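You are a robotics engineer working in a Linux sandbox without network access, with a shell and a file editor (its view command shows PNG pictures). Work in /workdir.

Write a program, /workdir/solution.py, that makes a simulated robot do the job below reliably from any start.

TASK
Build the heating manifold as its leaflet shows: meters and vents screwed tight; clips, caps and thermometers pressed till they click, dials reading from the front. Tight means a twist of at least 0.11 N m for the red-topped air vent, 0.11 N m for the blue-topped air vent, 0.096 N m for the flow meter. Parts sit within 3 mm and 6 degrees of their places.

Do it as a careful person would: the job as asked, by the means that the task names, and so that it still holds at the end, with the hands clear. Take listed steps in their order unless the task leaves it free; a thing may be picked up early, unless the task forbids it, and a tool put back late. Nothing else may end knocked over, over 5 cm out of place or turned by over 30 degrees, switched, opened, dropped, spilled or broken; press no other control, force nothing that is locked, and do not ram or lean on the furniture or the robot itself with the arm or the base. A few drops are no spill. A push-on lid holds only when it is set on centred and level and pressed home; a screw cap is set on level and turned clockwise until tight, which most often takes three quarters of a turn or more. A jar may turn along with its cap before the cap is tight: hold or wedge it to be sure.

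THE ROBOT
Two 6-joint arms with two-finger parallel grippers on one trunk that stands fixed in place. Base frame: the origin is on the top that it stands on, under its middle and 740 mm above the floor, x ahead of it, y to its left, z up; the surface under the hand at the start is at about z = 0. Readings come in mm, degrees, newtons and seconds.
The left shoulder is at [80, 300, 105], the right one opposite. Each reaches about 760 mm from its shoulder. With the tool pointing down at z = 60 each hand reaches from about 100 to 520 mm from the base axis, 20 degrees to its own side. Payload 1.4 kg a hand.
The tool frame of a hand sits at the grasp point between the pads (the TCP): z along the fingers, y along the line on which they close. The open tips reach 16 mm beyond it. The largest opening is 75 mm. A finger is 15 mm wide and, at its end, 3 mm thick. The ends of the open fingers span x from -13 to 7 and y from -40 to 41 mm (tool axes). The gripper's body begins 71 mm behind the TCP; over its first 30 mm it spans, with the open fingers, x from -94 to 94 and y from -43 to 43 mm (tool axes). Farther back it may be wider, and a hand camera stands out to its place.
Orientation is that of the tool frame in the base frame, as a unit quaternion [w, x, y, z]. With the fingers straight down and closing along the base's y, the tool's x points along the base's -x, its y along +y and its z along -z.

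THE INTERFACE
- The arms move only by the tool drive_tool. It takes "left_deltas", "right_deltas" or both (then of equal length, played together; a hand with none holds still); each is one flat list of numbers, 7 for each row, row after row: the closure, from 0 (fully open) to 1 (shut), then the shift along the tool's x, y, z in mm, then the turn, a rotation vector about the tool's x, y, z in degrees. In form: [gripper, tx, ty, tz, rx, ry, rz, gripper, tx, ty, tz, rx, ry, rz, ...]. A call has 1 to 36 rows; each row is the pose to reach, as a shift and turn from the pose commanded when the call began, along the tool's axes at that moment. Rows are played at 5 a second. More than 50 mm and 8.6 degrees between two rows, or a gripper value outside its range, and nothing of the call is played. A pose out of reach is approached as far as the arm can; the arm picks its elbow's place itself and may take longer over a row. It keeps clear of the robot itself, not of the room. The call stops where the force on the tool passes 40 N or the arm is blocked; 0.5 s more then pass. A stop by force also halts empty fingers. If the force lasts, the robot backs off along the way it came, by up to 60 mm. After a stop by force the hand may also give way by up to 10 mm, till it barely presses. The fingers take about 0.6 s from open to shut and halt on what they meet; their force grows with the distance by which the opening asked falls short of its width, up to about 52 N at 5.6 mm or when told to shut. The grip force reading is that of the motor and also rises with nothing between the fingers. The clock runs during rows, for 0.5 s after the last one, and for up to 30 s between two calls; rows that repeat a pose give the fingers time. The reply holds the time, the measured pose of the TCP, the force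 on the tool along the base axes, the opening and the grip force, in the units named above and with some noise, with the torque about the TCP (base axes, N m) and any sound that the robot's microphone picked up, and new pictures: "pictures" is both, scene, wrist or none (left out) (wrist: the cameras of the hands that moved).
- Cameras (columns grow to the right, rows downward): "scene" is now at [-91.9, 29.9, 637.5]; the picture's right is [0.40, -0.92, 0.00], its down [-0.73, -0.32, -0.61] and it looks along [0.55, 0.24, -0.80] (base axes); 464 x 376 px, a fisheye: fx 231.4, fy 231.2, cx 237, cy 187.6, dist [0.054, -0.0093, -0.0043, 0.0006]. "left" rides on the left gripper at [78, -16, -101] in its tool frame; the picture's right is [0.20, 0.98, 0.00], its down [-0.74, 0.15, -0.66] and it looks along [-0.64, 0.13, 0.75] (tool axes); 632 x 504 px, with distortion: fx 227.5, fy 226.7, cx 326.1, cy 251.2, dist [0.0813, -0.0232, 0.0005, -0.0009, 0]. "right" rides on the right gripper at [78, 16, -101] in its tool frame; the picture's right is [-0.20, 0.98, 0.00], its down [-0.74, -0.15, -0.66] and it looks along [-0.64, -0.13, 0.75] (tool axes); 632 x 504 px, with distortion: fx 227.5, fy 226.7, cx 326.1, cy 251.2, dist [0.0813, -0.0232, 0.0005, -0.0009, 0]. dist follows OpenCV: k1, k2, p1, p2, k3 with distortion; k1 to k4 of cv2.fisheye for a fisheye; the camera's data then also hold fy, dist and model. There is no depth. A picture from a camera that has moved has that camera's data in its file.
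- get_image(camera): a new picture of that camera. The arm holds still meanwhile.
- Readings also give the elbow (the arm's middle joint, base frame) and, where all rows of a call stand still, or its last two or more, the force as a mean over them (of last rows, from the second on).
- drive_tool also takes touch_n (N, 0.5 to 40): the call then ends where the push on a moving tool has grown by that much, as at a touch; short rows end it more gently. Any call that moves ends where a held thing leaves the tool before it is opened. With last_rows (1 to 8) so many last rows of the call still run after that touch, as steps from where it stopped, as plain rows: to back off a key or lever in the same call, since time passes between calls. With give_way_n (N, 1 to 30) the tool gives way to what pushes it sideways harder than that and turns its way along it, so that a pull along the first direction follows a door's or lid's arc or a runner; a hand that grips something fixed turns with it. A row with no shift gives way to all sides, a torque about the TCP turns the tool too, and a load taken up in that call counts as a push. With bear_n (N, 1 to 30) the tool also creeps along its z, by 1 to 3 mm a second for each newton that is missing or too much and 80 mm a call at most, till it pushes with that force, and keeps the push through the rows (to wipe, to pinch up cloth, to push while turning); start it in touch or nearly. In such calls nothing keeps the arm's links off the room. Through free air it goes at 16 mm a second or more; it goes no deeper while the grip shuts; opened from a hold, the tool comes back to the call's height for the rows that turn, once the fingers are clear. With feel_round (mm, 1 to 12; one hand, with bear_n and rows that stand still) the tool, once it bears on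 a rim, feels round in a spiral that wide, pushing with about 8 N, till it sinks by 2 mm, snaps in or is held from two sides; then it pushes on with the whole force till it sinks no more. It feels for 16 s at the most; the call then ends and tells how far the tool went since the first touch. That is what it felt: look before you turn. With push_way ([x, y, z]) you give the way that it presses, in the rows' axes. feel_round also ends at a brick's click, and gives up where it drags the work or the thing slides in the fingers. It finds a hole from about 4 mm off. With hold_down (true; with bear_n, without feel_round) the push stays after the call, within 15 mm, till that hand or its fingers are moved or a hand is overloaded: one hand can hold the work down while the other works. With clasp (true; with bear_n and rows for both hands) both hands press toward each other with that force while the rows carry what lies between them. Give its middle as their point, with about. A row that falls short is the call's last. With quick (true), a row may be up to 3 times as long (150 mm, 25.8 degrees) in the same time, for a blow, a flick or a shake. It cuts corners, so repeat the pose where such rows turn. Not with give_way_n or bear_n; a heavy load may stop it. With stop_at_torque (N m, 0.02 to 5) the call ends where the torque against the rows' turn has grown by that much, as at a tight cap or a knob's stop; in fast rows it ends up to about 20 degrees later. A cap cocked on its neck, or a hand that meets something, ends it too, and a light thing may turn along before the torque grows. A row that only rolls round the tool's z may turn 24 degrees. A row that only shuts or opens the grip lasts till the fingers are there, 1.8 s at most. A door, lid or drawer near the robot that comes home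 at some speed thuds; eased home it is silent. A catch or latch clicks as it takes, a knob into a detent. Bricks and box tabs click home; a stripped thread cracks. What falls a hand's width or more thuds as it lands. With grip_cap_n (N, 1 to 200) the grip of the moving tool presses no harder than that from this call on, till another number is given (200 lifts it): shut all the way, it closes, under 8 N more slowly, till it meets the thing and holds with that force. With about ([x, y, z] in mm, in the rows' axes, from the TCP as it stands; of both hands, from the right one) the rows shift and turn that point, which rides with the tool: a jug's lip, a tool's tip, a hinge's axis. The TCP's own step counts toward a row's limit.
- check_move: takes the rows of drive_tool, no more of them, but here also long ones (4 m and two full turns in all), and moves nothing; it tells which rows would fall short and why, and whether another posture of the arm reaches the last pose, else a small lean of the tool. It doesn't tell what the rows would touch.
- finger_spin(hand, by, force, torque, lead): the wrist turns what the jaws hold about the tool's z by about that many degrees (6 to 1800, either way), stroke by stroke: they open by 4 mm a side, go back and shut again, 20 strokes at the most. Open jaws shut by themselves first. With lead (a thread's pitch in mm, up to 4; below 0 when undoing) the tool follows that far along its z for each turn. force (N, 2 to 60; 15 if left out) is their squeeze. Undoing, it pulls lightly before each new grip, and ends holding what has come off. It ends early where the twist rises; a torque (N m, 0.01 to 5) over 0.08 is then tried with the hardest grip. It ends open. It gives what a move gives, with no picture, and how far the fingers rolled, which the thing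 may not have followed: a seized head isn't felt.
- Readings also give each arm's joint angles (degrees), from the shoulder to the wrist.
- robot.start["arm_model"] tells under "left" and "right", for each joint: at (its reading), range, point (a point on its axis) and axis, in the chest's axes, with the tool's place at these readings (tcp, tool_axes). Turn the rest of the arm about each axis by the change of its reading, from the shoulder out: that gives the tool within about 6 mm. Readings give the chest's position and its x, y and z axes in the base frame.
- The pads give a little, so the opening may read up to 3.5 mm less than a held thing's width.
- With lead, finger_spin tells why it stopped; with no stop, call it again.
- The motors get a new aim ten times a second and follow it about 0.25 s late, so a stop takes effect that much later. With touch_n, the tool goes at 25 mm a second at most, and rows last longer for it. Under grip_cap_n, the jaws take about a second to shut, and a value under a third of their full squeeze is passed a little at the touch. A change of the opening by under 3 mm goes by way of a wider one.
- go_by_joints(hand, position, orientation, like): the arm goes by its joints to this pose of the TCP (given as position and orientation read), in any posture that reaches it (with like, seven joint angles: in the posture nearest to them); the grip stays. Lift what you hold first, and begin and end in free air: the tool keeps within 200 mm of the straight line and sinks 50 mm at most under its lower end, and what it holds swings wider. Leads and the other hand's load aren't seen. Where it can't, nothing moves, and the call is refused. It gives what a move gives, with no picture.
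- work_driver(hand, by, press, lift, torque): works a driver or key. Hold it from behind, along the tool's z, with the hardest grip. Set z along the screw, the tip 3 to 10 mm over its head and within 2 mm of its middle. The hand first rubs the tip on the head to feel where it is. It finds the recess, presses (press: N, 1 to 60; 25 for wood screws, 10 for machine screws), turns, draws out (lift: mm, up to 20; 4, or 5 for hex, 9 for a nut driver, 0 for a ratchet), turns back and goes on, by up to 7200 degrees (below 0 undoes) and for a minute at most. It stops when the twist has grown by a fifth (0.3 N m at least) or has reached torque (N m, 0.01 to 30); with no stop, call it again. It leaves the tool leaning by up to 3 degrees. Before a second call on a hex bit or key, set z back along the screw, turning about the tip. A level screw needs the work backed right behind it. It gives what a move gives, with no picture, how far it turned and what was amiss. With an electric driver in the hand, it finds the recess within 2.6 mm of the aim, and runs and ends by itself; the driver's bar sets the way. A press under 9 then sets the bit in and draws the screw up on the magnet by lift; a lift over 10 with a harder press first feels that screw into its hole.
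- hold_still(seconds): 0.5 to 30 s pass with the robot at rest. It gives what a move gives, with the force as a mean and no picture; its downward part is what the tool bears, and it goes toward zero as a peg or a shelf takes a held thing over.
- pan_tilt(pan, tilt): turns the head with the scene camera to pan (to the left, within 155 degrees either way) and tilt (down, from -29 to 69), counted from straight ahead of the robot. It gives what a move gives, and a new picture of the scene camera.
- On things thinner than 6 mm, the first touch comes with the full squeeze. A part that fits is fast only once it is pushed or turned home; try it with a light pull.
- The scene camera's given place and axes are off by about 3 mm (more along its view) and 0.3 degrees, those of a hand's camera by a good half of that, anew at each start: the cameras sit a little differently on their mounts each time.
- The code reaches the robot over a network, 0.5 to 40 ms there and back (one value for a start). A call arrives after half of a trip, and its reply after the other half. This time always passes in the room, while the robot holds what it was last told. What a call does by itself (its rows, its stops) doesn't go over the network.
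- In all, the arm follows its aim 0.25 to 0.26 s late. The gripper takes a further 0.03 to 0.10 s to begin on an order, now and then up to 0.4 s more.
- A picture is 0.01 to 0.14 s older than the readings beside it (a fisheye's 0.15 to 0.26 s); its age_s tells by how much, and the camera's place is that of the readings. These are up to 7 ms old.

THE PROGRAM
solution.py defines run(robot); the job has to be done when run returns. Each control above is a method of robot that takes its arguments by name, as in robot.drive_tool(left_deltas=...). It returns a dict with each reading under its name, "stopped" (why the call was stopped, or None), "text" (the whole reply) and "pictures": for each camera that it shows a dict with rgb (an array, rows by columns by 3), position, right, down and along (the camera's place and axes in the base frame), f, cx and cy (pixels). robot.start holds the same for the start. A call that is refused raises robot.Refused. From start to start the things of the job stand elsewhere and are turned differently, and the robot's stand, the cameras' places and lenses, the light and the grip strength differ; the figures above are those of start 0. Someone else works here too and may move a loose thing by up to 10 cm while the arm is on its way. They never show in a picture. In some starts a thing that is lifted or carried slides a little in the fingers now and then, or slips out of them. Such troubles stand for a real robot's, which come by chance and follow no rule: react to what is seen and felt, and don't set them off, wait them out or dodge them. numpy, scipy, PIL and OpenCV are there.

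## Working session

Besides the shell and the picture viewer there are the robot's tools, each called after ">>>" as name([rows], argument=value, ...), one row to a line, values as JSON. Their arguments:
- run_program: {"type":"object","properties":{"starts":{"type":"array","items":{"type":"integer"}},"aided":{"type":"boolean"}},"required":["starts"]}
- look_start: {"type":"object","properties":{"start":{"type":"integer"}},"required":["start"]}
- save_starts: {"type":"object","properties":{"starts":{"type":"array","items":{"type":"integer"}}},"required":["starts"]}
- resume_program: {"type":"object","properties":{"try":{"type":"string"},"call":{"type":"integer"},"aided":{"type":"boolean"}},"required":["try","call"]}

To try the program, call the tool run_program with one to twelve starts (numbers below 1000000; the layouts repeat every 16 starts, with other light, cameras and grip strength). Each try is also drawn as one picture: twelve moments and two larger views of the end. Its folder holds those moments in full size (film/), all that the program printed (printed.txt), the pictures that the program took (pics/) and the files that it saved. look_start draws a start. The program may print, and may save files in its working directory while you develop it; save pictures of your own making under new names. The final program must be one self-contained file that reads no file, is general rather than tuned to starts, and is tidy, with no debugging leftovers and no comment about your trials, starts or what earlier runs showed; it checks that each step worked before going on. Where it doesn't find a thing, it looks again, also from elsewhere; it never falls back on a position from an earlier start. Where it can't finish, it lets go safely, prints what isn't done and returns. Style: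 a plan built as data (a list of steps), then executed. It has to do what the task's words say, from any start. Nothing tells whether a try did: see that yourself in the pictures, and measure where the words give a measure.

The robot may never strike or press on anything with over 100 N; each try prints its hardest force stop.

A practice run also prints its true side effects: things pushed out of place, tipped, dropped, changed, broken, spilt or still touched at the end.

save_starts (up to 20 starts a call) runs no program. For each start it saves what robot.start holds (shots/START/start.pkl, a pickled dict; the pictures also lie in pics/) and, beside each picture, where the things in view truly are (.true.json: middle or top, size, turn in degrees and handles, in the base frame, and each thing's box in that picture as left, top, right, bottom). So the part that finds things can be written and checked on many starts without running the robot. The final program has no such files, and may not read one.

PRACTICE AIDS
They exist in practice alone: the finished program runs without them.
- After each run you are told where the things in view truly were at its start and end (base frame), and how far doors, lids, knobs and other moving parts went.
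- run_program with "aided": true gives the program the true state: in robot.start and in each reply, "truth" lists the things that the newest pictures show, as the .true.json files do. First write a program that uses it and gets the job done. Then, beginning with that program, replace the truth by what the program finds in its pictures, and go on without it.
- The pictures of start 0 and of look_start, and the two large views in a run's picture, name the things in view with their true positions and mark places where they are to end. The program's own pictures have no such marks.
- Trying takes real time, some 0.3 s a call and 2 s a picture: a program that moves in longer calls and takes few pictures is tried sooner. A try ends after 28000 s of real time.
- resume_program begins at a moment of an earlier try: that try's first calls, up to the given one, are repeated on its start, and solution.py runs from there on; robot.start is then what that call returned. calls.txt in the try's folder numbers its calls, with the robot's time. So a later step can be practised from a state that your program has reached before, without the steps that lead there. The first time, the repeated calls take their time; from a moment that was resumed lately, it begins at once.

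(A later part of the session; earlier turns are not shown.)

```bash
cd /workdir; cat src/90_plan.py
```

```text
# ---------------------------------------------------------------------------
# The leaflet as a list of steps, and how a step is carried out
# ---------------------------------------------------------------------------

SET, CLICK, SCREW = "set in", "pressed till it clicks", "screwed tight"


@dataclass(eq=False)
class Step:
    """A part goes to a place (x, y, z, yaw) on the plate or on a bar. It begins to enter at the height entry
    over that place, and stands at the height proud till it is fastened."""

    kind: Kind
    base: Kind
    place: tuple
    entry: float
    proud: float
    fastening: str

    @property
    def height(self):
        """How high it stands over its place when the hand first lets go of it."""
        return self.proud if self.fastening == SCREW else 0

    def __str__(self):
        return f"{self.kind.name} on the {self.base.name if self.base else 'plate'}, {self.fastening}"


PLAN = [
    Step(RED_BAR, None, (48, 0, 12, -90), 11, 0, SET),
    Step(BLUE_BAR, None, (-48, 0, 12, -90), 11, 0, SET),
    *(Step(CLIP, None, (x, y, 20, 90), 43, 3, CLICK) for x in (48, -48) for y in (85, -85)),
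    *(Step(METER, RED_BAR, (x, 0, 53, 0), 8, 5, SCREW) for x in (0, -50, 50)),
    *(Step(INSERT, BLUE_BAR, (x, 0, 53, 0), 13, 0, SET) for x in (0, -50, 50)),
    *(Step(CAP, BLUE_BAR, (x, 0, 57, 0), 27, 3, CLICK) for x in (0, -50, 50)),
    Step(RED_VENT, RED_BAR, (121, 0, 53, 0), 8, 5, SCREW),
    Step(BLUE_VENT, BLUE_BAR, (121, 0, 53, 0), 8, 5, SCREW),
    Step(RED_DIAL, RED_BAR, (-121, 0, 53, 0), 21, 6, CLICK),
    Step(BLUE_DIAL, BLUE_BAR, (-121, 0, 53, 0), 21, 6, CLICK),
]
ATTEMPTS = 10
PITCH, SLIPPING_TWIST, TIGHT_TWIST = 1.5, 750, 0.15


def offset_from(seat, part):
    return twist_to(aligned(part.pose, seat, part.kind), part.pose)


def sits_right(offset):
    return norm(offset[:2]) < 3.5 and abs(offset[2]) < 4 and norm(offset[3:]) < 5


class Fitter(Handler):
    """Carries out the steps."""

    def __init__(self, robot):
        super().__init__(robot)
        self.placed, self.penalties, self.chosen = {}, {}, None

    def seat(self, step):
        bars = {part.kind: part for part in self.placed.values()}
        return (bars[step.base] if step.base else self.world.plate).pose @ level_pose(*step.place)

    def carry_out(self, step):
        self.penalties = {}
        for attempt in range(ATTEMPTS):
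            self.chosen = None
            try:
                if attempt:
                    self.recover(step)
                if step not in self.placed:
                    self.record(step, self.in_place(step) or self.install(step))
                if step.fastening == SCREW:
                    self.tighten(step)
                return
            except Trouble as trouble:
                print(f"{step}: {trouble}")
                trace("TROUBLE", trouble)
                for choice, penalty in ((self.chosen.arm, 1), (self.chosen.grip, 3)) if self.chosen else ():
                    self.penalties[choice] = self.penalties.get(choice, 0) + penalty
        raise Trouble("it did not work in several attempts")

    def recover(self, step):
        """Clears the hands and finds what has gone missing. A part that was lost over its seat may sit there."""
        world, busy = self.world, [arm for arm in self.arms if not arm.parked]
        for arm in busy:
            self.clear(arm)
        if busy and step.kind in world.missing() and norm((world.last_seen - self.seat(step)[:3, 3])[:2]) < 60:
            part = Thing(step.kind.shape, self.seat(step), step.kind)
            if self.inspect(busy[0], part, step, step.proud)[0] > part.kind.plain:
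                world.parts.append(part)
        if world.missing():
            self.hunt([self.view(self.look(arm)) for arm in busy])

    def next_transfer(self, step):
        """The cheapest transfer of a fitting part toward the seat, or else of a part that is in its way."""
        world, seat = self.world, self.seat(step)
        loose = [part for part in world.parts if not part.fitted]
        parts = [part for part in loose if part.kind is step.kind]
        parts = [part for part in parts if norm(part.pose[:3, 3] - seat[:3, 3]) < 30] or parts

        def way(part, *without):
            return choose_transfer(self.arms, world.room([part, *without]), part, seat, step.entry + 10, self.penalties)

        transfers = [transfer for transfer in map(way, parts) if transfer]
        if transfers:
            return min(transfers, key=lambda transfer: transfer.cost)
        for part, other in itertools.product(parts, loose):
            near = min(norm(other.middle - part.middle) - part.kind.radius, norm(other.middle - seat[:3, 3]))
            if other is not part and near < 170 and way(part, other):
                transfer = choose_clearing(self.arms, world.room([other]), other, [part.middle, seat[:3, 3]])
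                if transfer:
                    return transfer
        for part in parts:
            world.lose(part, in_vain=True)
        raise Trouble(f"no {step.kind.name} is within reach" if parts else f"no {step.kind.name} is to be found")

    def install(self, step):
        """Fetches a part, by way of stopovers if need be, sets it in and looks whether it has stayed there."""
        for _ in range(8):
            transfer = self.chosen = self.next_transfer(step)
            arm = transfer.arm
            trace("==", transfer.part.kind.name, transfer.part.middle, arm.side, transfer.grip.tilt, transfer.cost, transfer.final or transfer.goal[:3, 3])
            self.pick(transfer)
            if transfer.final:
                break
            self.set_down(arm, transfer.goal)
        else:
            raise Trouble("the part does not get nearer to its seat")
        self.loosen_marks()
        self.bring(arm, lambda: self.seat(step), step.entry)
        self.insert(arm, step)
        part = self.release(arm)
        support, error = self.inspect(arm, part, step, step.height)
        if support < 0.8 * part.kind.plain:
            self.world.lose(part)
            raise Trouble(f"the {part.kind.name} has not stayed in its place")
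        if step.fastening != CLICK and not sits_right(error):
            raise Trouble(f"the {part.kind.name} does not sit right")
        return part

    def in_place(self, step):
        """A part that has come to sit in its place, though that did not go as planned."""
        seat = raised(self.seat(step), step.height)
        return next((part for part in self.world.parts if part.kind is step.kind and step.fastening != CLICK
                     and sits_right(offset_from(seat, part))), None)

    def record(self, step, part):
        """Notes that a part is in its place. A bar is a landmark from now on."""
        part.fitted, self.placed[step] = True, part
        if part.kind in BARS:
            self.world.mark(part, [1, 1, 0.5])
        else:
            part.pose = aligned(part.pose, raised(self.seat(step), step.height), part.kind)

    def loosen_marks(self):
        """Work on the bars shifts them a little."""
        for part in self.placed.values():
            if part.kind in BARS:
                self.world.mark(part, [0.7, 0.7, 0.3])

    def insert(self, arm, step):
        """Sinks the held part into its place and presses it home, measuring anew where it catches."""
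        for _ in range(3):
            seat, arm.heard = self.seat(step), ""
            if self.sink(arm, step, seat) and self.press(arm, step, seat):
                return
            self.check_hold(arm)
            arm.ease()
            arm.follow(arm.line(raised(arm.pose, step.entry + 10 - height_over(arm, seat)), 6))
            self.gauge(arm)
            arm.come_down(raised(holding_pose(arm, self.seat(step)), step.entry + 2.5), 6, 0.7)
        raise Trouble("the part does not go in")

    def sink(self, arm, step, seat):
        """Lowers the part in stages too short to push hard, and stirs it where it catches. Tells whether it is in."""
        tool, stalls, height = holding_pose(arm, seat), 0, height_over(arm, seat)
        inside = {SET: step.entry / 2, CLICK: step.proud + 4, SCREW: step.proud}[step.fastening]
        while height > inside + 0.4 * stalls and "snap" not in arm.heard:
            if stalls > 2:
                return False
            stage = raised(tool, max(height - (3.5 if stalls else 8) - 4 * step.kind.load, step.proud - 3))
            circle = [moved(stage, rot(EZ * angle) @ EX * (1.5 + 1.5 * stalls)) for angle in range(0, 450, 45)]
            arm.follow(arm.line(stage, 2.5) + [arm.model.angles_for(frame) for frame in [*circle, stage] * (stalls > 0)])
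            stalls = stalls + 1 if height - height_over(arm, seat) < (1.2 if stalls else 3) else 0
            height = height_over(arm, seat)
            trace("sink", stalls, twist_to(tool, arm.pose))
            self.check_hold(arm)
        return True

    def press(self, arm, step, seat):
        """Presses the part down, and harder till it clicks if it has to. Tells whether it is home."""
        clicks = step.fastening == CLICK
        home = arm.model.angles_for(raised(holding_pose(arm, seat), 0 if clicks else step.proud))
        for force in (10, 15, 20, 26) if clicks else (5 + 8 * step.kind.load,):
            aim = home + arm.pushing(home, seat[:3, 3], -EZ * force)
            arm.send([(arm.aim + aim) / 2, aim, aim])
            trace("press", force, twist_to(holding_pose(arm, seat), arm.pose), arm.heard.strip())
            if not clicks or "snap" in arm.heard:
                return True
        return False

    def inspect(self, arm, part, step, height):
        """Looks at a part that should stand at this height over its seat: how plain it is, and how far off."""
        spread = PLANAR * [2, 2, 0.8] if part.kind in BARS else np.diag([1.5, 1.5, 2.5, 1, 1, 0 if part.spun else 1])
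        findings = []
        for picture in self.sides(arm, apply(self.seat(step), part.kind.middle)):
            seat = raised(self.seat(step), height)
            part.pose = aligned(part.pose, seat, part.kind)
            support = self.world.measure(picture, part, spread, arm.bodies())
            offset = offset_from(seat, part)
            findings.append((support > part.kind.plain and sits_right(offset), support, offset, part.pose))
            snap("confirm", picture, [part], self.world.things + arm.bodies())
            trace("confirm", support, offset, true_error(self, part, seat))
            if findings[-1][0]:
                break
        _, support, offset, part.pose = max(findings, key=lambda finding: finding[:2])
        return support, offset

    def tighten(self, step):
        """Turns a part clockwise, stroke by stroke, till it is tight, with a grip that slips before the thread suffers."""
        part = self.placed[step]
        stroke = self.chosen = choose_stroke(self.arms, self.world.room([part]), part, self.penalties)
        if not stroke:
            raise Trouble("there is no room to turn the part")
        arm, grip, seat = stroke.arm, stroke.grip, self.seat(step)
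        trace("turning", arm.side, grip.tilt, stroke.span, stroke.cost)
        arm.opening = grip.width + PLAY
        hover = withdrawn(arm, stroke.start, LIFT)
        self.travel(arm, hover, hover)
        self.look(arm)
        relative, seat = pose(-part.pose[:3, 3]) @ stroke.start, self.seat(step)
        height = part.pose[2, 3] - seat[2, 3]

        def swung(angle, lower=0.0):
            return pose(seat[:3, 3] + EZ * (height - lower), rot(-EZ * angle)) @ relative

        def arc(start, end, stride, lower=0.0):
            angles = np.linspace(start, end, int(abs(end - start) / stride) + 2)[1:]
            return [arm.model.angles_for(swung(angle, lower)) for angle in angles]

        arm.come_down(swung(0), LIFT, 1.5)
        turned, stopped, testing, idle, squeeze = 0, False, False, [0.1], SLIPPING_TWIST / grip.width
        while turned < 1800:
            arm.open_to(0, grip_cap_n=squeeze)
            if abs(arm.width - grip.width) > 4:
                break
            testing = not testing and (stopped or height <= 0)
            if testing:
                arm.follow(arc(0, 15, 3), 1)
            else:
                stopped = not arm.follow(arc(0, stroke.span, 7.6, 1.5), 0, stop_at_torque=0.2)
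            twist, angle = arm.reply[arm.side + "_torque"][2], -twist_to(swung(0), arm.pose)[5]
            trace(" turn", turned, angle, stopped, twist * 100, twist_to(swung(angle), arm.pose)[:3], arm.width, true_error(self, part, seat))
            arm.open_to(grip.width + PLAY)
            turned, height = turned + max(angle, 10), max(height - PITCH * angle / 360, 0)
            part.pose = raised(part.pose, seat[2, 3] + height - part.pose[2, 3])
            if testing and twist > np.median(idle) + TIGHT_TWIST:
                arm.follow(arc(angle, angle, 8))
                arm.withdraw(LIFT)
                support, error = self.inspect(arm, part, step, 0)
                if support > part.kind.plain and error[2] > 3.5:
                    raise Trouble("the part binds before it is home")
                part.pose = aligned(part.pose, self.seat(step), part.kind)
                return
            squeeze *= 1.15 if testing else 1
            if height > 1 and not (stopped or testing):
                idle.append(twist)
            arm.follow(arc(angle, 0, 8.2), 0)
        arm.open_to(grip.width + PLAY)
        raise Trouble("the part does not get tight")

    def finish(self):
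        """Lets go of whatever is held and takes the hands away."""
        for arm in self.arms:
            try:
                if arm.held and arm.width > EMPTY:
                    arm.withdraw(45)
                    self.put_aside(arm)
                elif arm.pose[2, 3] < 140:
                    arm.withdraw(30)
                self.park(arm)
            except Trouble as trouble:
                print(f"{arm.side} arm: {trouble}")


def run(robot):
    fitter, left = Fitter(robot), list(PLAN)
    try:
        fitter.survey()
        while left:
            fitter.carry_out(left[0])
            left.pop(0)
    except (Trouble, robot.Refused) as trouble:
        print(f"Stopping: {trouble}")
    fitter.finish()
    for step in left:
        print(f"Not done: {step}")
    if not left:
        print("The manifold is built.")
```

```bash
cd /workdir; cat src/85_handling.py
```

```text
# ---------------------------------------------------------------------------
# Picking up, carrying and setting down
# ---------------------------------------------------------------------------

EMPTY = 5.0


def aligned(frame, goal, kind):
    """Of the poses in which a part is at the goal, the one nearest to its present pose."""
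    if kind.round:
        return pose(goal[:3, 3], swing(frame[:3, 2], goal[:3, 2]) @ frame[:3, :3])
    return min(goal @ kind.turns, key=lambda option: norm(twist_to(frame, option)[3:]))


def holding_pose(arm, goal):
    """The tool's pose at which the held part is at the goal."""
    return aligned(arm.pose @ arm.in_hand, goal, arm.held.kind) @ inv(arm.in_hand)


def height_over(arm, goal):
    """How far the held part is above the goal."""
    return (arm.pose @ arm.in_hand)[2, 3] - goal[2, 3]


def true_grip(arm):
    """The grip in which an arm holds its part by now."""
    grip = copy.copy(arm.grip)
    grip.frame = inv(arm.in_hand)
    return grip


class Handler(Scout):
    """Moves loose parts."""

    def spot(self, arm, part, spread, least):
        """Measures the place of a part that is about to be gripped."""
        before, picture = part.pose, self.look(arm)
        support = self.world.sight(picture, part, spread, arm.bodies())
        snap("spot", picture, [part], self.world.things + arm.bodies())
        trace("spot", support, twist_to(before, part.pose))
        if support < least:
            part.pose = before
            self.world.lose(part, in_vain=True)
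            raise Trouble(f"the {part.kind.name} is not where it was seen")

    def pick(self, transfer):
        """Grips a part and lifts it clear."""
        arm, grip, part = transfer.arm, transfer.grip, transfer.part
        relative = inv(part.pose) @ transfer.start
        arm.opening = grip.width + PLAY
        hover = withdrawn(arm, transfer.start, LIFT)
        self.travel(arm, hover, hover)
        self.spot(arm, part, 3, 0.33 if part.kind in BARS or self.world.missed(part) else 0.47)
        if norm(twist_to(transfer.start, part.pose @ relative) * [1, 1, 1, 0.6, 0.6, 0.6]) > 8:
            raise Trouble(f"the {part.kind.name} has shifted")
        arm.come_down(part.pose @ relative, LIFT, 2)
        self.spot(arm, part, 1.5, 0.22)
        if norm(twist_to(arm.pose, part.pose @ relative)[:3] * [1, 1, 0.5]) > 2.8:
            arm.come_down(part.pose @ relative, 6, 2)
        if norm(twist_to(arm.pose, part.pose @ relative)[:3]) > 8:
            self.world.lose(part, in_vain=True)
            raise Trouble(f"the fingers do not get round the {part.kind.name}")
        arm.open_to(0, grip_cap_n=200)
        trace("shut", arm.width, twist_to(arm.pose, part.pose @ relative))
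        if abs(arm.width - grip.width) > 4:
            arm.open_to(max(grip.width, arm.width) + PLAY)
            self.world.lose(part, in_vain=True)
            raise Trouble(f"the fingers did not close on the {part.kind.name}")
        arm.held, arm.grip, part.held, arm.model.load = part, grip, True, part.kind.load
        arm.in_hand = self.squeezed(inv(arm.pose) @ part.pose, relative, transfer)
        arm.withdraw(LIFT + 20 * part.kind.load)
        self.check_hold(arm)

    @staticmethod
    def squeezed(in_hand, relative, transfer):
        """A part's pose in the hand once the closing pads have centred and squared it."""
        kind = transfer.part.kind
        across = unit(in_hand[1, :3] * [1, 1, 0]) if kind.round or kind in DIALS else relative[:3, 1]
        point = apply(in_hand @ relative, EZ * transfer.grip.depth)
        return pose(point * [1, 0, 1], swing(in_hand[:3, :3] @ across, EY)) @ pose(-point) @ in_hand

    def let_go(self, arm):
        """Takes the part out of the arm's care, and returns it."""
        part = arm.held
        part.pose = arm.pose @ arm.in_hand
        arm.held, part.held, arm.model.load = None, False, 0
        return part

    def check_hold(self, arm):
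        if arm.width < EMPTY:
            part = self.let_go(arm)
            self.world.lose(part)
            raise Trouble(f"the {part.kind.name} slipped out of the fingers")

    def gauge(self, arm):
        """Measures how the part sits in the hand. Tells whether it has slid."""
        self.check_hold(arm)
        part, picture, before, fits = arm.held, self.look(arm), arm.in_hand, []
        tool = arm.pose
        for slide in (2, 5, 10):
            part.pose = tool @ before
            shifts = np.vstack([tool[:3, :3] * [slide, 0.3, slide], np.zeros((3, 3))])
            turning = screws(apply(tool, EZ * 8), tool[:3, :3].T, part.pose[:3, 3]) * [0.3, 2 * slide, 0.4]
            support = self.world.measure(picture, part, np.c_[shifts, turning], arm.bodies())
            fits.append((support - slide / 150, part.pose))
            if support > part.kind.plain:
                break
        support, part.pose = max(fits, key=lambda one: one[0])
        snap("gauge", picture, [part], self.world.things + arm.bodies())
        trace("gauge", np.array([one[0] * 10 for one in fits]), twist_to(before, inv(tool) @ part.pose))
        if support < 0.25:
            raise Trouble(f"the {part.kind.name} is not to be made out in the hand")
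        shift, sight = part.pose[:3, 3] - (tool @ before)[:3, 3], unit(part.middle - picture.pose[:3, 3])
        if norm(shift) < 3.5 and part.kind not in BARS:
            part.pose = moved(part.pose, -0.6 * (shift @ sight) * sight)
        arm.in_hand = inv(tool) @ part.pose
        if part.kind in VENTS:
            self.check_colour(part, View(picture, arm.bodies()))
        return norm(twist_to(before, arm.in_hand)) > 5

    def check_colour(self, vent, view):
        """A lying vent may have hidden its top, so the two may have been taken for each other."""
        trace("colour", vent.kind.name, redness(vent, [view]))
        if redness(vent, [view]) * (1 if vent.kind is RED_VENT else -1) < -40:
            for other in self.world.parts[:]:
                if other.kind in VENTS and other is not vent and not other.fitted:
                    self.world.lose(other)
            raise Trouble("the vent in the hand has the other colour")

    def bring(self, arm, goal, entry):
        """Brings the held part to just above where it enters its place; goal() tells that place."""
        kind, grip = arm.held.kind, arm.grip
        for _ in range(3):
            (cost,), (tool,) = grip_costs(arm, self.world.room(), kind, goal(), entry + 10, [grip])
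            if not np.isfinite(cost):
                raise Trouble(f"the {kind.name} cannot be set in as it is held")
            self.travel(arm, withdrawn(arm, tool, entry + 10), raised(tool, entry + 10))
            if not self.gauge(arm):
                break
            grip = true_grip(arm)
            arm.withdraw(8)
        arm.come_down(raised(holding_pose(arm, goal()), entry + 2.5), 6, 0.7)
        self.check_hold(arm)

    def release(self, arm, rise=LIFT):
        """Opens the fingers and takes the hand away. Returns the part."""
        arm.ease()
        part = self.let_go(arm)
        arm.open_to(max(arm.grip.width, arm.width) + PLAY)
        arm.withdraw(rise)
        return part

    def set_down(self, arm, goal):
        """Sets the held part down at a stopover."""
        self.bring(arm, lambda: goal, 2)
        arm.follow(arm.line(raised(holding_pose(arm, goal), -2.5 - 4 * arm.held.kind.load), 2))
        trace("down", height_over(arm, goal))
        part = self.release(arm)
        part.pose = aligned(part.pose, goal, part.kind)

    def put_aside(self, arm):
        """Sets the held part down wherever there is room, by feel, and forgets where it is."""
        room, part, grip = self.world.room(), arm.held, true_grip(arm)
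        part.pose = arm.pose @ arm.in_hand
        offers = [grip_costs(arm, room, part.kind, stop, LIFT, [grip]) for stop in stopovers(room, part)]
        if not offers:
            raise Trouble(f"there is no room to put the {part.kind.name} down")
        _, (tool,) = min(offers, key=lambda offer: offer[0][0])
        self.travel(arm, withdrawn(arm, tool, 30))
        arm.follow(arm.line(raised(tool, 12), 10) + arm.line(raised(tool, -4), 3, raised(tool, 12)))
        self.world.lose(self.release(arm))

    def clear(self, arm):
        """Gets a hand clear of the work, and empty."""
        if arm.held and arm.width < EMPTY:
            self.world.lose(self.let_go(arm))
        if arm.pose[2, 3] < 170:
            arm.withdraw(min(170 - arm.pose[2, 3], 45))
        if arm.held:
            self.put_aside(arm)
```

```bash
cd /workdir; cat src/75_planning.py src/80_looking.py
```

```text
# ---------------------------------------------------------------------------
# Choosing grips and ways
# ---------------------------------------------------------------------------

PLAY, LIFT, STOPOVER = 12.0, 16.0, 14.0
STOPOVER_PLACES = [(200, 0), (200, 120), (200, -120), (330, 0), (220, -300), (220, 300), (330, -430), (330, 430)]
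TUCKED = np.array([0, -12, 85, 62, 90, 0])
ARCHES = [(0, 3), (0, 6), (0.15, 6), (0, 12), (0.3, 12), (0.6, 8), (0.3, 22), (0.6, 22), (1, 0), (1, 15)]
JOINT_STRIDES = np.array([1.6, 1.6, 1.8, 4, 4, 6])


def finger_points():
    """Points on a finger whose inner face is at y = 0."""
    points = []
    for z in (16, 11, 5, -2, -10, -19, -28, -38, -50, -62):
        back, inner, outer = [np.interp(-z, -FINGER[:, 0], column) for column in FINGER.T[1:]]
        xs = np.linspace(back, FINGER_FRONT, int((FINGER_FRONT - back) / 9) + 2)
        points += [(x, outer, z) for x in xs] + [(x, inner, z) for x in xs[[0, -1]]]
    return np.array(points)


def body_points(sign):
    """Points on the palm, the camera and the wrist."""
    palm = itertools.product(np.linspace(-94, 8, 8), np.linspace(-44, 44, 7), (-70,))
    rim = itertools.product((-94, 8), np.linspace(-44, 44, 5), (-88, -106))
    camera = itertools.product((62, 78, 94), np.array([-18, 0, 18]) - 16 * sign, (-85, -101, -119))
    bracket = itertools.product((25, 44), (-25, 0, 25), (-100, -125))
    wrist = [(36 * np.cos(a) - 44, 36 * np.sin(a), z) for a in np.arange(8) * np.pi / 4 for z in (-135, -165, -200)]
    return np.array([*palm, *rim, *camera, *bracket, *wrist], float)


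FINGER_POINTS = finger_points()
BODY_POINTS = {sign: body_points(sign) for sign in (-1, 1)}


def spread_out(frames, points):
    return points @ np.swapaxes(frames[..., :3, :3], -1, -2) + frames[..., None, :3, 3]


def segment_distance(points, start, end):
    way = (end - start)[..., None, :]
    along = np.clip(((points - start[..., None, :]) * way).sum(-1) / (way * way).sum(-1), 0, 1)
    return norm(points - start[..., None, :] - along[..., None] * way)


def hand_margins(arm, room, frames, opening):
    """The least room that the fingertips, the fingers and the rest of the arm have at each pose."""
    finger = FINGER_POINTS + EY * opening / 2
    fingers = np.minimum(*[room.around(spread_out(frames, finger * [1, side, 1])) for side in (-1, 1)])
    tips = FINGER_POINTS[:, 2] > 0
    points = spread_out(frames, BODY_POINTS[arm.sign])
    shoulder, elbow, end = arm.kin.skeleton(arm.model.reach(frames)[0])
    own = np.minimum(segment_distance(points[..., ::2, :], shoulder, elbow),
                     segment_distance(points[..., ::2, :], shoulder * 0 + arm.kin.base, shoulder)).min(-1) - 56
    across = unit(np.cross(end - shoulder, EZ))
    forearm = np.stack([elbow + (end - elbow) * t + across * y - EZ * 40 for t in (0, 0.4, 0.7, 1) for y in (-35, 0, 35)], -2)
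    body = np.minimum(room.around(np.concatenate([points, forearm], -2)).min(-1), own)
    return np.stack([fingers[..., tips].min(-1), fingers[..., ~tips].min(-1), body], -1)


def crowding(margins):
    """What it costs to have so little room; infinite if the hand would touch."""
    cost = (np.array([2.0, 8.0, 24.0]) / np.maximum(margins, 0.5)).sum(-1)
    return np.where((margins >= [1, 2, 6]).all(-1), cost, np.inf)


def raised(frames, height):
    out = np.array(frames)
    out[..., 2, 3] += height
    return out


def withdrawn(arm, frames, rise):
    """The poses from which the hand comes down on these: above and behind them, leaning as the wrist needs."""
    out = raised(frames, rise)
    out[..., :3, 3] += 50 * unit(EZ - out[..., :3, 2])
    lean = np.clip(arm.model.reach(out)[0][..., 3] - 82, 0, 15) * 1.5
    across = unit(np.cross(out[..., :3, 3] - arm.kin.base, EZ))
    out[..., :3, :3] = Rotation.from_rotvec(across * lean[..., None] * RAD).as_matrix() @ out[..., :3, :3]
    return out


def station_costs(arm, room, frames, opening, rise):
    """What it costs the arm to work at each of these poses, coming down the last rise mm straight."""
    stages = np.stack([frames, raised(frames, rise / 2), raised(frames, rise), withdrawn(arm, frames, rise)], 1)
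    angles, spare = arm.model.reach(stages)
    spare = np.where(abs(angles[:, 0] - angles[:, -1]).max(-1) < 60, spare.min(1), 0)
    costs, able = np.full(len(frames), np.inf), spare > 2
    costs[able] = crowding(hand_margins(arm, room, stages[able], opening).min(1)) + 12 / spare[able]
    return costs


def grip_costs(arm, room, kind, frame, rise, holds=None):
    """For each grip of a part at this pose: its least cost, and the tool's pose for that."""
    holds = holds or kind.grips
    frames = frame @ kind.turns @ np.array([grip.frame for grip in holds])[:, None]
    widths = np.array([grip.width for grip in holds])
    costs = np.zeros(frames.shape[:2])
    for width in set(widths):
        some = frames[widths == width]
        costs[widths == width] = station_costs(arm, room, some.reshape(-1, 4, 4), width + PLAY, rise).reshape(len(some), -1)
    costs += (frames[..., 2, 1] / 0.25) ** 2
    return costs.min(1), frames[np.arange(len(frames)), costs.argmin(1)]


def stopovers(room, part):
    """Poses at free places on the table in which a part may be set down, upright or lying as it does."""
    grid = np.array([(x, y, 0) for x in range(120, 560, 20) for y in range(-760, 761, 20)], float)
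    bare = room.layers[..., -1] <= MARGINS[-1]
    ring = np.array([rot(EZ * a) @ EX * 25 for a in range(0, 360, 60)])
    grid = grid[bare[cells_of(grid[:, None] + ring)].all(1)]
    kind, frames = part.kind, []
    lying = max(kind.rests, key=lambda rest: ((rest @ kind.turns)[:, 2, :3] @ part.pose[2, :3]).max())
    for rest in [kind.rests[0]] + [lying] * (lying is not kind.rests[0]):
        for yaw in [0] if kind.round and abs(rest[2, 2]) > 0.95 else range(0, 360, 30 if kind in BARS else 45):
            frame = about_z(yaw) @ rest
            free = grid[bare[cells_of(grid[:, None] + apply(frame, kind.hull[::3]))].all(1)]
            spots = {tuple(free[norm(free[:, :2] - wish).argmin()]) for wish in STOPOVER_PLACES if len(free)}
            frames += [pose(spot) @ frame for spot in sorted(spots)]
    return frames


@dataclass
class Transfer:
    """One carrying of a part: by which arm and grip, from which pose of the tool, to which pose of the part."""

    arm: Arm
    grip: Grip
    part: Thing
    start: np.ndarray
    goal: np.ndarray
    final: bool
    cost: float


def choose_transfer(arms, room, part, seat, rise, penalties):
    """The first transfer of the cheapest way of a part to its seat, with up to four stopovers."""
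    kind = part.kind
    own = np.array([grip.cost + penalties.get(grip, 0) for grip in kind.grips])

    def costs(frame, height):
        return np.array([grip_costs(arm, room, kind, frame, height)[0] for arm in arms])

    start, tools = map(np.array, zip(*[grip_costs(arm, room, kind, part.pose, LIFT) for arm in arms]))
    start += own / 2 + np.array([[penalties.get(arm, 0)] for arm in arms])
    ends = [costs(seat, rise) + own]
    goals = [seat]
    if (start + ends[0]).min() > STOPOVER + 10:
        stops = stopovers(room, part)
        at = [costs(stop, LIFT) + own / 4 for stop in stops]
        for _ in range(4):
            onward = np.min(ends, 0)
            ends[1:] = [cost + (cost + onward).min() + STOPOVER for cost in at]
        goals += stops
    totals = start + np.array(ends)
    goal, arm, grip = np.unravel_index(totals.argmin(), totals.shape)
    if np.isfinite(totals.min()):
        return Transfer(arms[arm], kind.grips[grip], part, tools[arm, grip], goals[goal], goal == 0, totals.min())


def choose_clearing(arms, room, part, places):
    """The cheapest transfer of a part to a stopover that is well away from these places."""
    transfers = []
    for arm in arms:
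        start, tools = grip_costs(arm, room, part.kind, part.pose, LIFT)
        for stop in stopovers(room, part):
            costs = start + grip_costs(arm, room, part.kind, stop, LIFT)[0] + [grip.cost for grip in part.kind.grips]
            best = costs.argmin()
            if np.isfinite(costs[best]) and norm(np.array(places) - stop[:3, 3]).min() > 130:
                transfers.append(Transfer(arm, part.kind.grips[best], part, tools[best], stop, False, costs[best]))
    return min(transfers, key=lambda transfer: transfer.cost, default=None)


@dataclass
class Stroke:
    """A way to turn a part clockwise: by which arm and grip, from which pose of the tool and how far."""

    arm: Arm
    grip: Grip
    start: np.ndarray
    span: float
    cost: float


def choose_stroke(arms, room, part, penalties):
    """The cheapest stroke in which the hand swings round a part's axis without meeting its neighbours."""
    kind, strokes = part.kind, []
    for arm, grip in itertools.product(arms, kind.grips):
        if grip.width == kind.grips[0].width and -30 <= grip.tilt <= 75 and grip.depth < 10:
            tools = pose(part.pose[:3, 3]) @ kind.turns @ grip.frame
            worst = costs = station_costs(arm, room, tools, grip.width + PLAY, 8)
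            for count in range(1, 9):
                worst = np.maximum(worst, np.roll(costs, count))
                cost = worst.min() + grip.cost + 70 / count + penalties.get(grip, 0) + penalties.get(arm, 0)
                strokes.append(Stroke(arm, grip, tools[worst.argmin()], count * 15, cost))
    best = min(strokes, key=lambda stroke: stroke.cost)
    return best if np.isfinite(best.cost) else None


def free_way(arm, room, goal):
    """The corners of the shortest way through free air to these joint readings, over an arch if need be,
    and how much room that way lacks."""
    ends = [arm.angles, goal]
    places = np.array([arm.model.tool_pose(end)[:3, 3] for end in ends])
    firsts, lasts = [[tuple(end), *map(tuple, arches(arm, end))] for end in ends]

    def length(start, end):
        return norm(np.subtract(end, start) / JOINT_STRIDES)

    @functools.cache
    def lack(start, end):
        if start == end:
            return 0.0
        frames = np.array([arm.model.tool_pose(angles) for angles in np.linspace(start, end, int(length(start, end)) + 2)])
        margins = hand_margins(arm, room, frames, arm.width).min(-1)
        if arm.held:
            load = spread_out(frames @ arm.in_hand, arm.held.kind.hull)
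            margins = np.minimum(margins, room.around(load).min(-1))
        wanted = np.clip(norm(frames[:, None, :3, 3] - places).min(1) / 3, 1, 18)
        return (np.maximum(1 - margins / wanted, 0) ** 2).sum()

    ways = [[(firsts[0], first), (last, lasts[0]), (first, last)] for first in firsts for last in lasts]
    best = np.inf, None
    for legs in sorted(ways, key=lambda legs: sum(length(*leg) for leg in legs)):
        cost = sum(length(*leg) for leg in legs)
        for leg in legs:
            cost += 300 * lack(*leg) if cost < best[0] else 0
        best = min(best, (cost, legs), key=lambda way: way[0])
    return [*map(np.array, best[1][2]), goal], sum(lack(*leg) for leg in best[1])


def arches(arm, angles):
    """Joint readings with the hand drawn in and raised, by more and more."""
    corners = [angles + tuck * (TUCKED - angles) * [0, 1, 1, 1, 1, 0] + lift * np.array([0, -1, 0, 1, 0, 0])
               for tuck, lift in ARCHES]
    return np.clip(corners, *(arm.kin.range + [4, -4]).T)


# ---------------------------------------------------------------------------
# Going about and looking
# ---------------------------------------------------------------------------


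class Trouble(Exception):
    """Something did not go as planned."""


def reaching(arm, place, tilt, roll, lean=0):
    """A tool pose at a place: tilted away from the arm's base, leaning sideways and rolled about itself."""
    turn = rot(EZ * heading(np.array(place) - arm.kin.base)) @ rot(-EY * tilt) @ rot(EX * lean)
    return pose(place, turn @ rot(EZ * roll) @ DOWN)


class Lookout:
    """The poses from which a hand's camera can survey the table, and what it sees from them."""

    def __init__(self, arm):
        self.arm, self.lens = arm, Picture(arm.robot.start["pictures"][arm.side])
        self.lens.pose = arm.camera_pose()
        self.blind = cv2.dilate(np.uint8(View(self.lens, arm.bodies()).masked), np.ones((31, 31))) > 0
        self.lens.pose = np.eye(4)
        random = np.random.default_rng(0)
        draws = random.uniform((-100, 170, 140, -5, -100, -30), (100, 600, 220, 35, 100, 30), (3000, 6))
        self.frames = np.array([reaching(arm, arm.kin.base + rot(EZ * bearing) @ (reach, 0, z), *turns)
                                for bearing, reach, z, *turns in draws])
        self.frames = self.frames[(arm.model.reach(self.frames)[1] > 10) & (self.frames[:, 1, 3] * arm.sign > -150)]

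    def clarity(self, frames, points):
        """How well each point shows from each tool pose, from 0 to 1."""
        cameras = frames @ self.arm.model.camera
        rays = points - cameras[:, None, :3, 3]
        pixels = self.lens.project(rays @ cameras[:, :3, :3])
        u, v = np.clip(pixels, 0, self.lens.size - 1).astype(int).transpose(2, 0, 1)
        shown = self.lens.inside(pixels, 25) & ~self.blind[v, u]
        return shown * np.clip((500 - norm(rays)) / 200, 0, 1) * np.clip((-unit(rays)[..., 2] - 0.45) / 0.35, 0, 1)

    def best(self, room, values):
        """The highest of these values that a free pose has, and that pose."""
        order = np.argsort(-values)[:150]
        free = (hand_margins(self.arm, room, self.frames[order], FULL_OPENING) >= 18).all(-1)
        best = order[free.argmax()]
        return values[best] * free.any(), self.frames[best]

    def overlooking(self, room, points, worth):
        """The pose that shows most of what is worth seeing."""
        return self.best(room, self.clarity(self.frames, points) @ worth)

    def beside(self, room, point, eyes):
        """The pose that shows a point from nearest by, and from another side than these eyes did."""
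        rays = (self.frames @ self.arm.model.camera)[:, :3, 3] - point
        new = (unit(rays) @ unit(np.array(eyes) - point).T).max(1) < 0.92
        return self.best(room, self.clarity(self.frames, point[None])[:, 0] * new / norm(rays))


class Scout:
    """Two arms that take turns, and the cameras."""

    def __init__(self, robot):
        self.robot, self.world = robot, World()
        self.arms = [Arm(robot, side, self.world.estimate) for side in ("left", "right")]
        self.head, self.lookouts = Head(self.world.estimate), {arm: Lookout(arm) for arm in self.arms}

    def in_view_of(self, arm):
        if arm.held:
            arm.held.pose = arm.pose @ arm.in_hand
        return arm.bodies() + [arm.held] * bool(arm.held)

    def view(self, picture):
        return View(picture, [body for arm in self.arms for body in arm.links() + self.in_view_of(arm)])

    def look(self, arm):
        """A picture from a hand, located by the landmarks in it."""
        arm.model.unsettle()
        picture = arm.picture()
        self.world.locate(picture, arm, self.in_view_of(arm))
        return picture

    def overview(self):
        view = self.view(self.head.take(self.robot.pan_tilt(pan=0, tilt=55)))
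        if self.world.plate:
            self.world.locate(view.picture, self.head, view.robot)
        return view

    def travel(self, arm, goal, then=None):
        """Takes the hand through free air to a pose, and then straight on to another."""
        for other in self.arms:
            if other is not arm and goal is not arm.parking:
                self.park(other)
        arm.model.unsettle()
        corners, lack = free_way(arm, self.world.room(), arm.model.angles_for(goal))
        if lack > 0.3: trace("lack", lack, arm.pose[:3, 3], goal[:3, 3])
        path = arm.paced(corners)
        if not (arm.follow(path) if then is None else arm.arrive(path + arm.line(then, 15, goal))):
            raise Trouble("the arm was stopped on its way")

    def park(self, arm):
        if not arm.parked:
            self.travel(arm, arm.parking)

    def sides(self, arm, point):
        """Pictures of a point: from where the hand is, and then from other sides, in case it glares."""
        eyes = []
        for _ in range(3):
            if eyes:
                value, frame = self.lookouts[arm].beside(self.world.room(), point, eyes)
                if not value:
                    return
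                arm.opening = FULL_OPENING
                self.travel(arm, frame)
            picture = self.look(arm)
            eyes.append(picture.pose[:3, 3])
            yield picture

    def survey(self):
        """Finds the kit, learns where the arms truly are by looking at it, and finds the parts."""
        world = self.world
        views = [self.view(self.head.take(self.robot.start))]
        for arm in self.arms:
            self.park(arm)
        overview = self.overview()
        find_kit(world, [*views, overview])
        if not world.locate(overview.picture, self.head, overview.robot):
            raise Trouble("the plate and the trays are not to be seen")
        world.mark(world.plate, [0.01] * 3)
        map_clutter(world, [*views, overview])
        views = []
        for arm in self.arms[::-1]:
            for place, tilt, roll in CHECK_VIEWS:
                place = apply(world.plate.pose, np.array(place) * [1, arm.sign, 1])
                frames = np.array([reaching(arm, place, more, roll * arm.sign) for more in range(tilt, 70, 2)])
                able = (arm.model.reach(frames)[1] > 5) & (hand_margins(arm, world.room(), frames, FULL_OPENING) > 12).all(-1)
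                if able.any():
                    self.travel(arm, frames[able.argmax()])
                    views.append(self.view(self.look(arm)))
            views.append(self.overview())
        overview.picture.pose = self.head.camera_pose()
        self.hunt([overview, *views])

    def hunt(self, views):
        """Looks for the missing parts in these views, then in an overview, and then from one place after another."""
        world, search = self.world, Search(self.world)
        world.searching, unseen, arm = True, np.ones(CELLS)[::5, ::5], None
        points = np.dstack([GRID[::5, ::5], unseen * 20])
        try:
            for count in range(HUNT_VIEWS + 1):
                map_clutter(world, views)
                search.demand = max(1 - 0.03 * count, 0.7)
                search.add(views)
                if not world.missing() or count == HUNT_VIEWS:
                    break
                if not count:
                    for parking in self.arms:
                        self.park(parking)
                    views = [self.overview()]
                    overview = views[0]
                    continue
                interest = search.interest(overview)
                if world.last_seen is not None:
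                    away = norm(GRID - world.last_seen[:2])
                    interest = interest * (1 + 5 * (away < 130)) + 10 * (away < 40)
                worth = (interest[::5, ::5] * unseen).ravel()
                chosen = np.argsort(-worth)[:500]
                offers = [(*lookout.overlooking(world.room(), points.reshape(-1, 3)[chosen], worth[chosen]), lookout)
                          for lookout in self.lookouts.values()]
                _, frame, lookout = max(offers, key=lambda offer: offer[0] * (1.5 if offer[2].arm is arm else 1))
                arm = lookout.arm
                arm.opening = FULL_OPENING
                trace("hunt", [kind.name for kind in world.missing()], arm.side, frame[:3, 3], len(search.doubtful))
                self.travel(arm, frame)
                views = [self.view(self.look(arm))]
                unseen *= 1 - 0.9 * lookout.clarity(frame[None], points.reshape(-1, 3)).reshape(unseen.shape)
            map_clutter(world, [])
            keep_views(search)
        finally:
            world.searching = False


# Views of the kit that show an arm's errors: a place over the plate on the arm's side, a least tilt and a roll.
CHECK_VIEWS = [((-90, 380, 170), 0, 0), ((20, 330, 165), 15, -50), ((-30, 250, 140), 5, 60), ((0, 100, 140), 10, -80),
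               ((20, 0, 130), 15, 80)]
HUNT_VIEWS = 15
```

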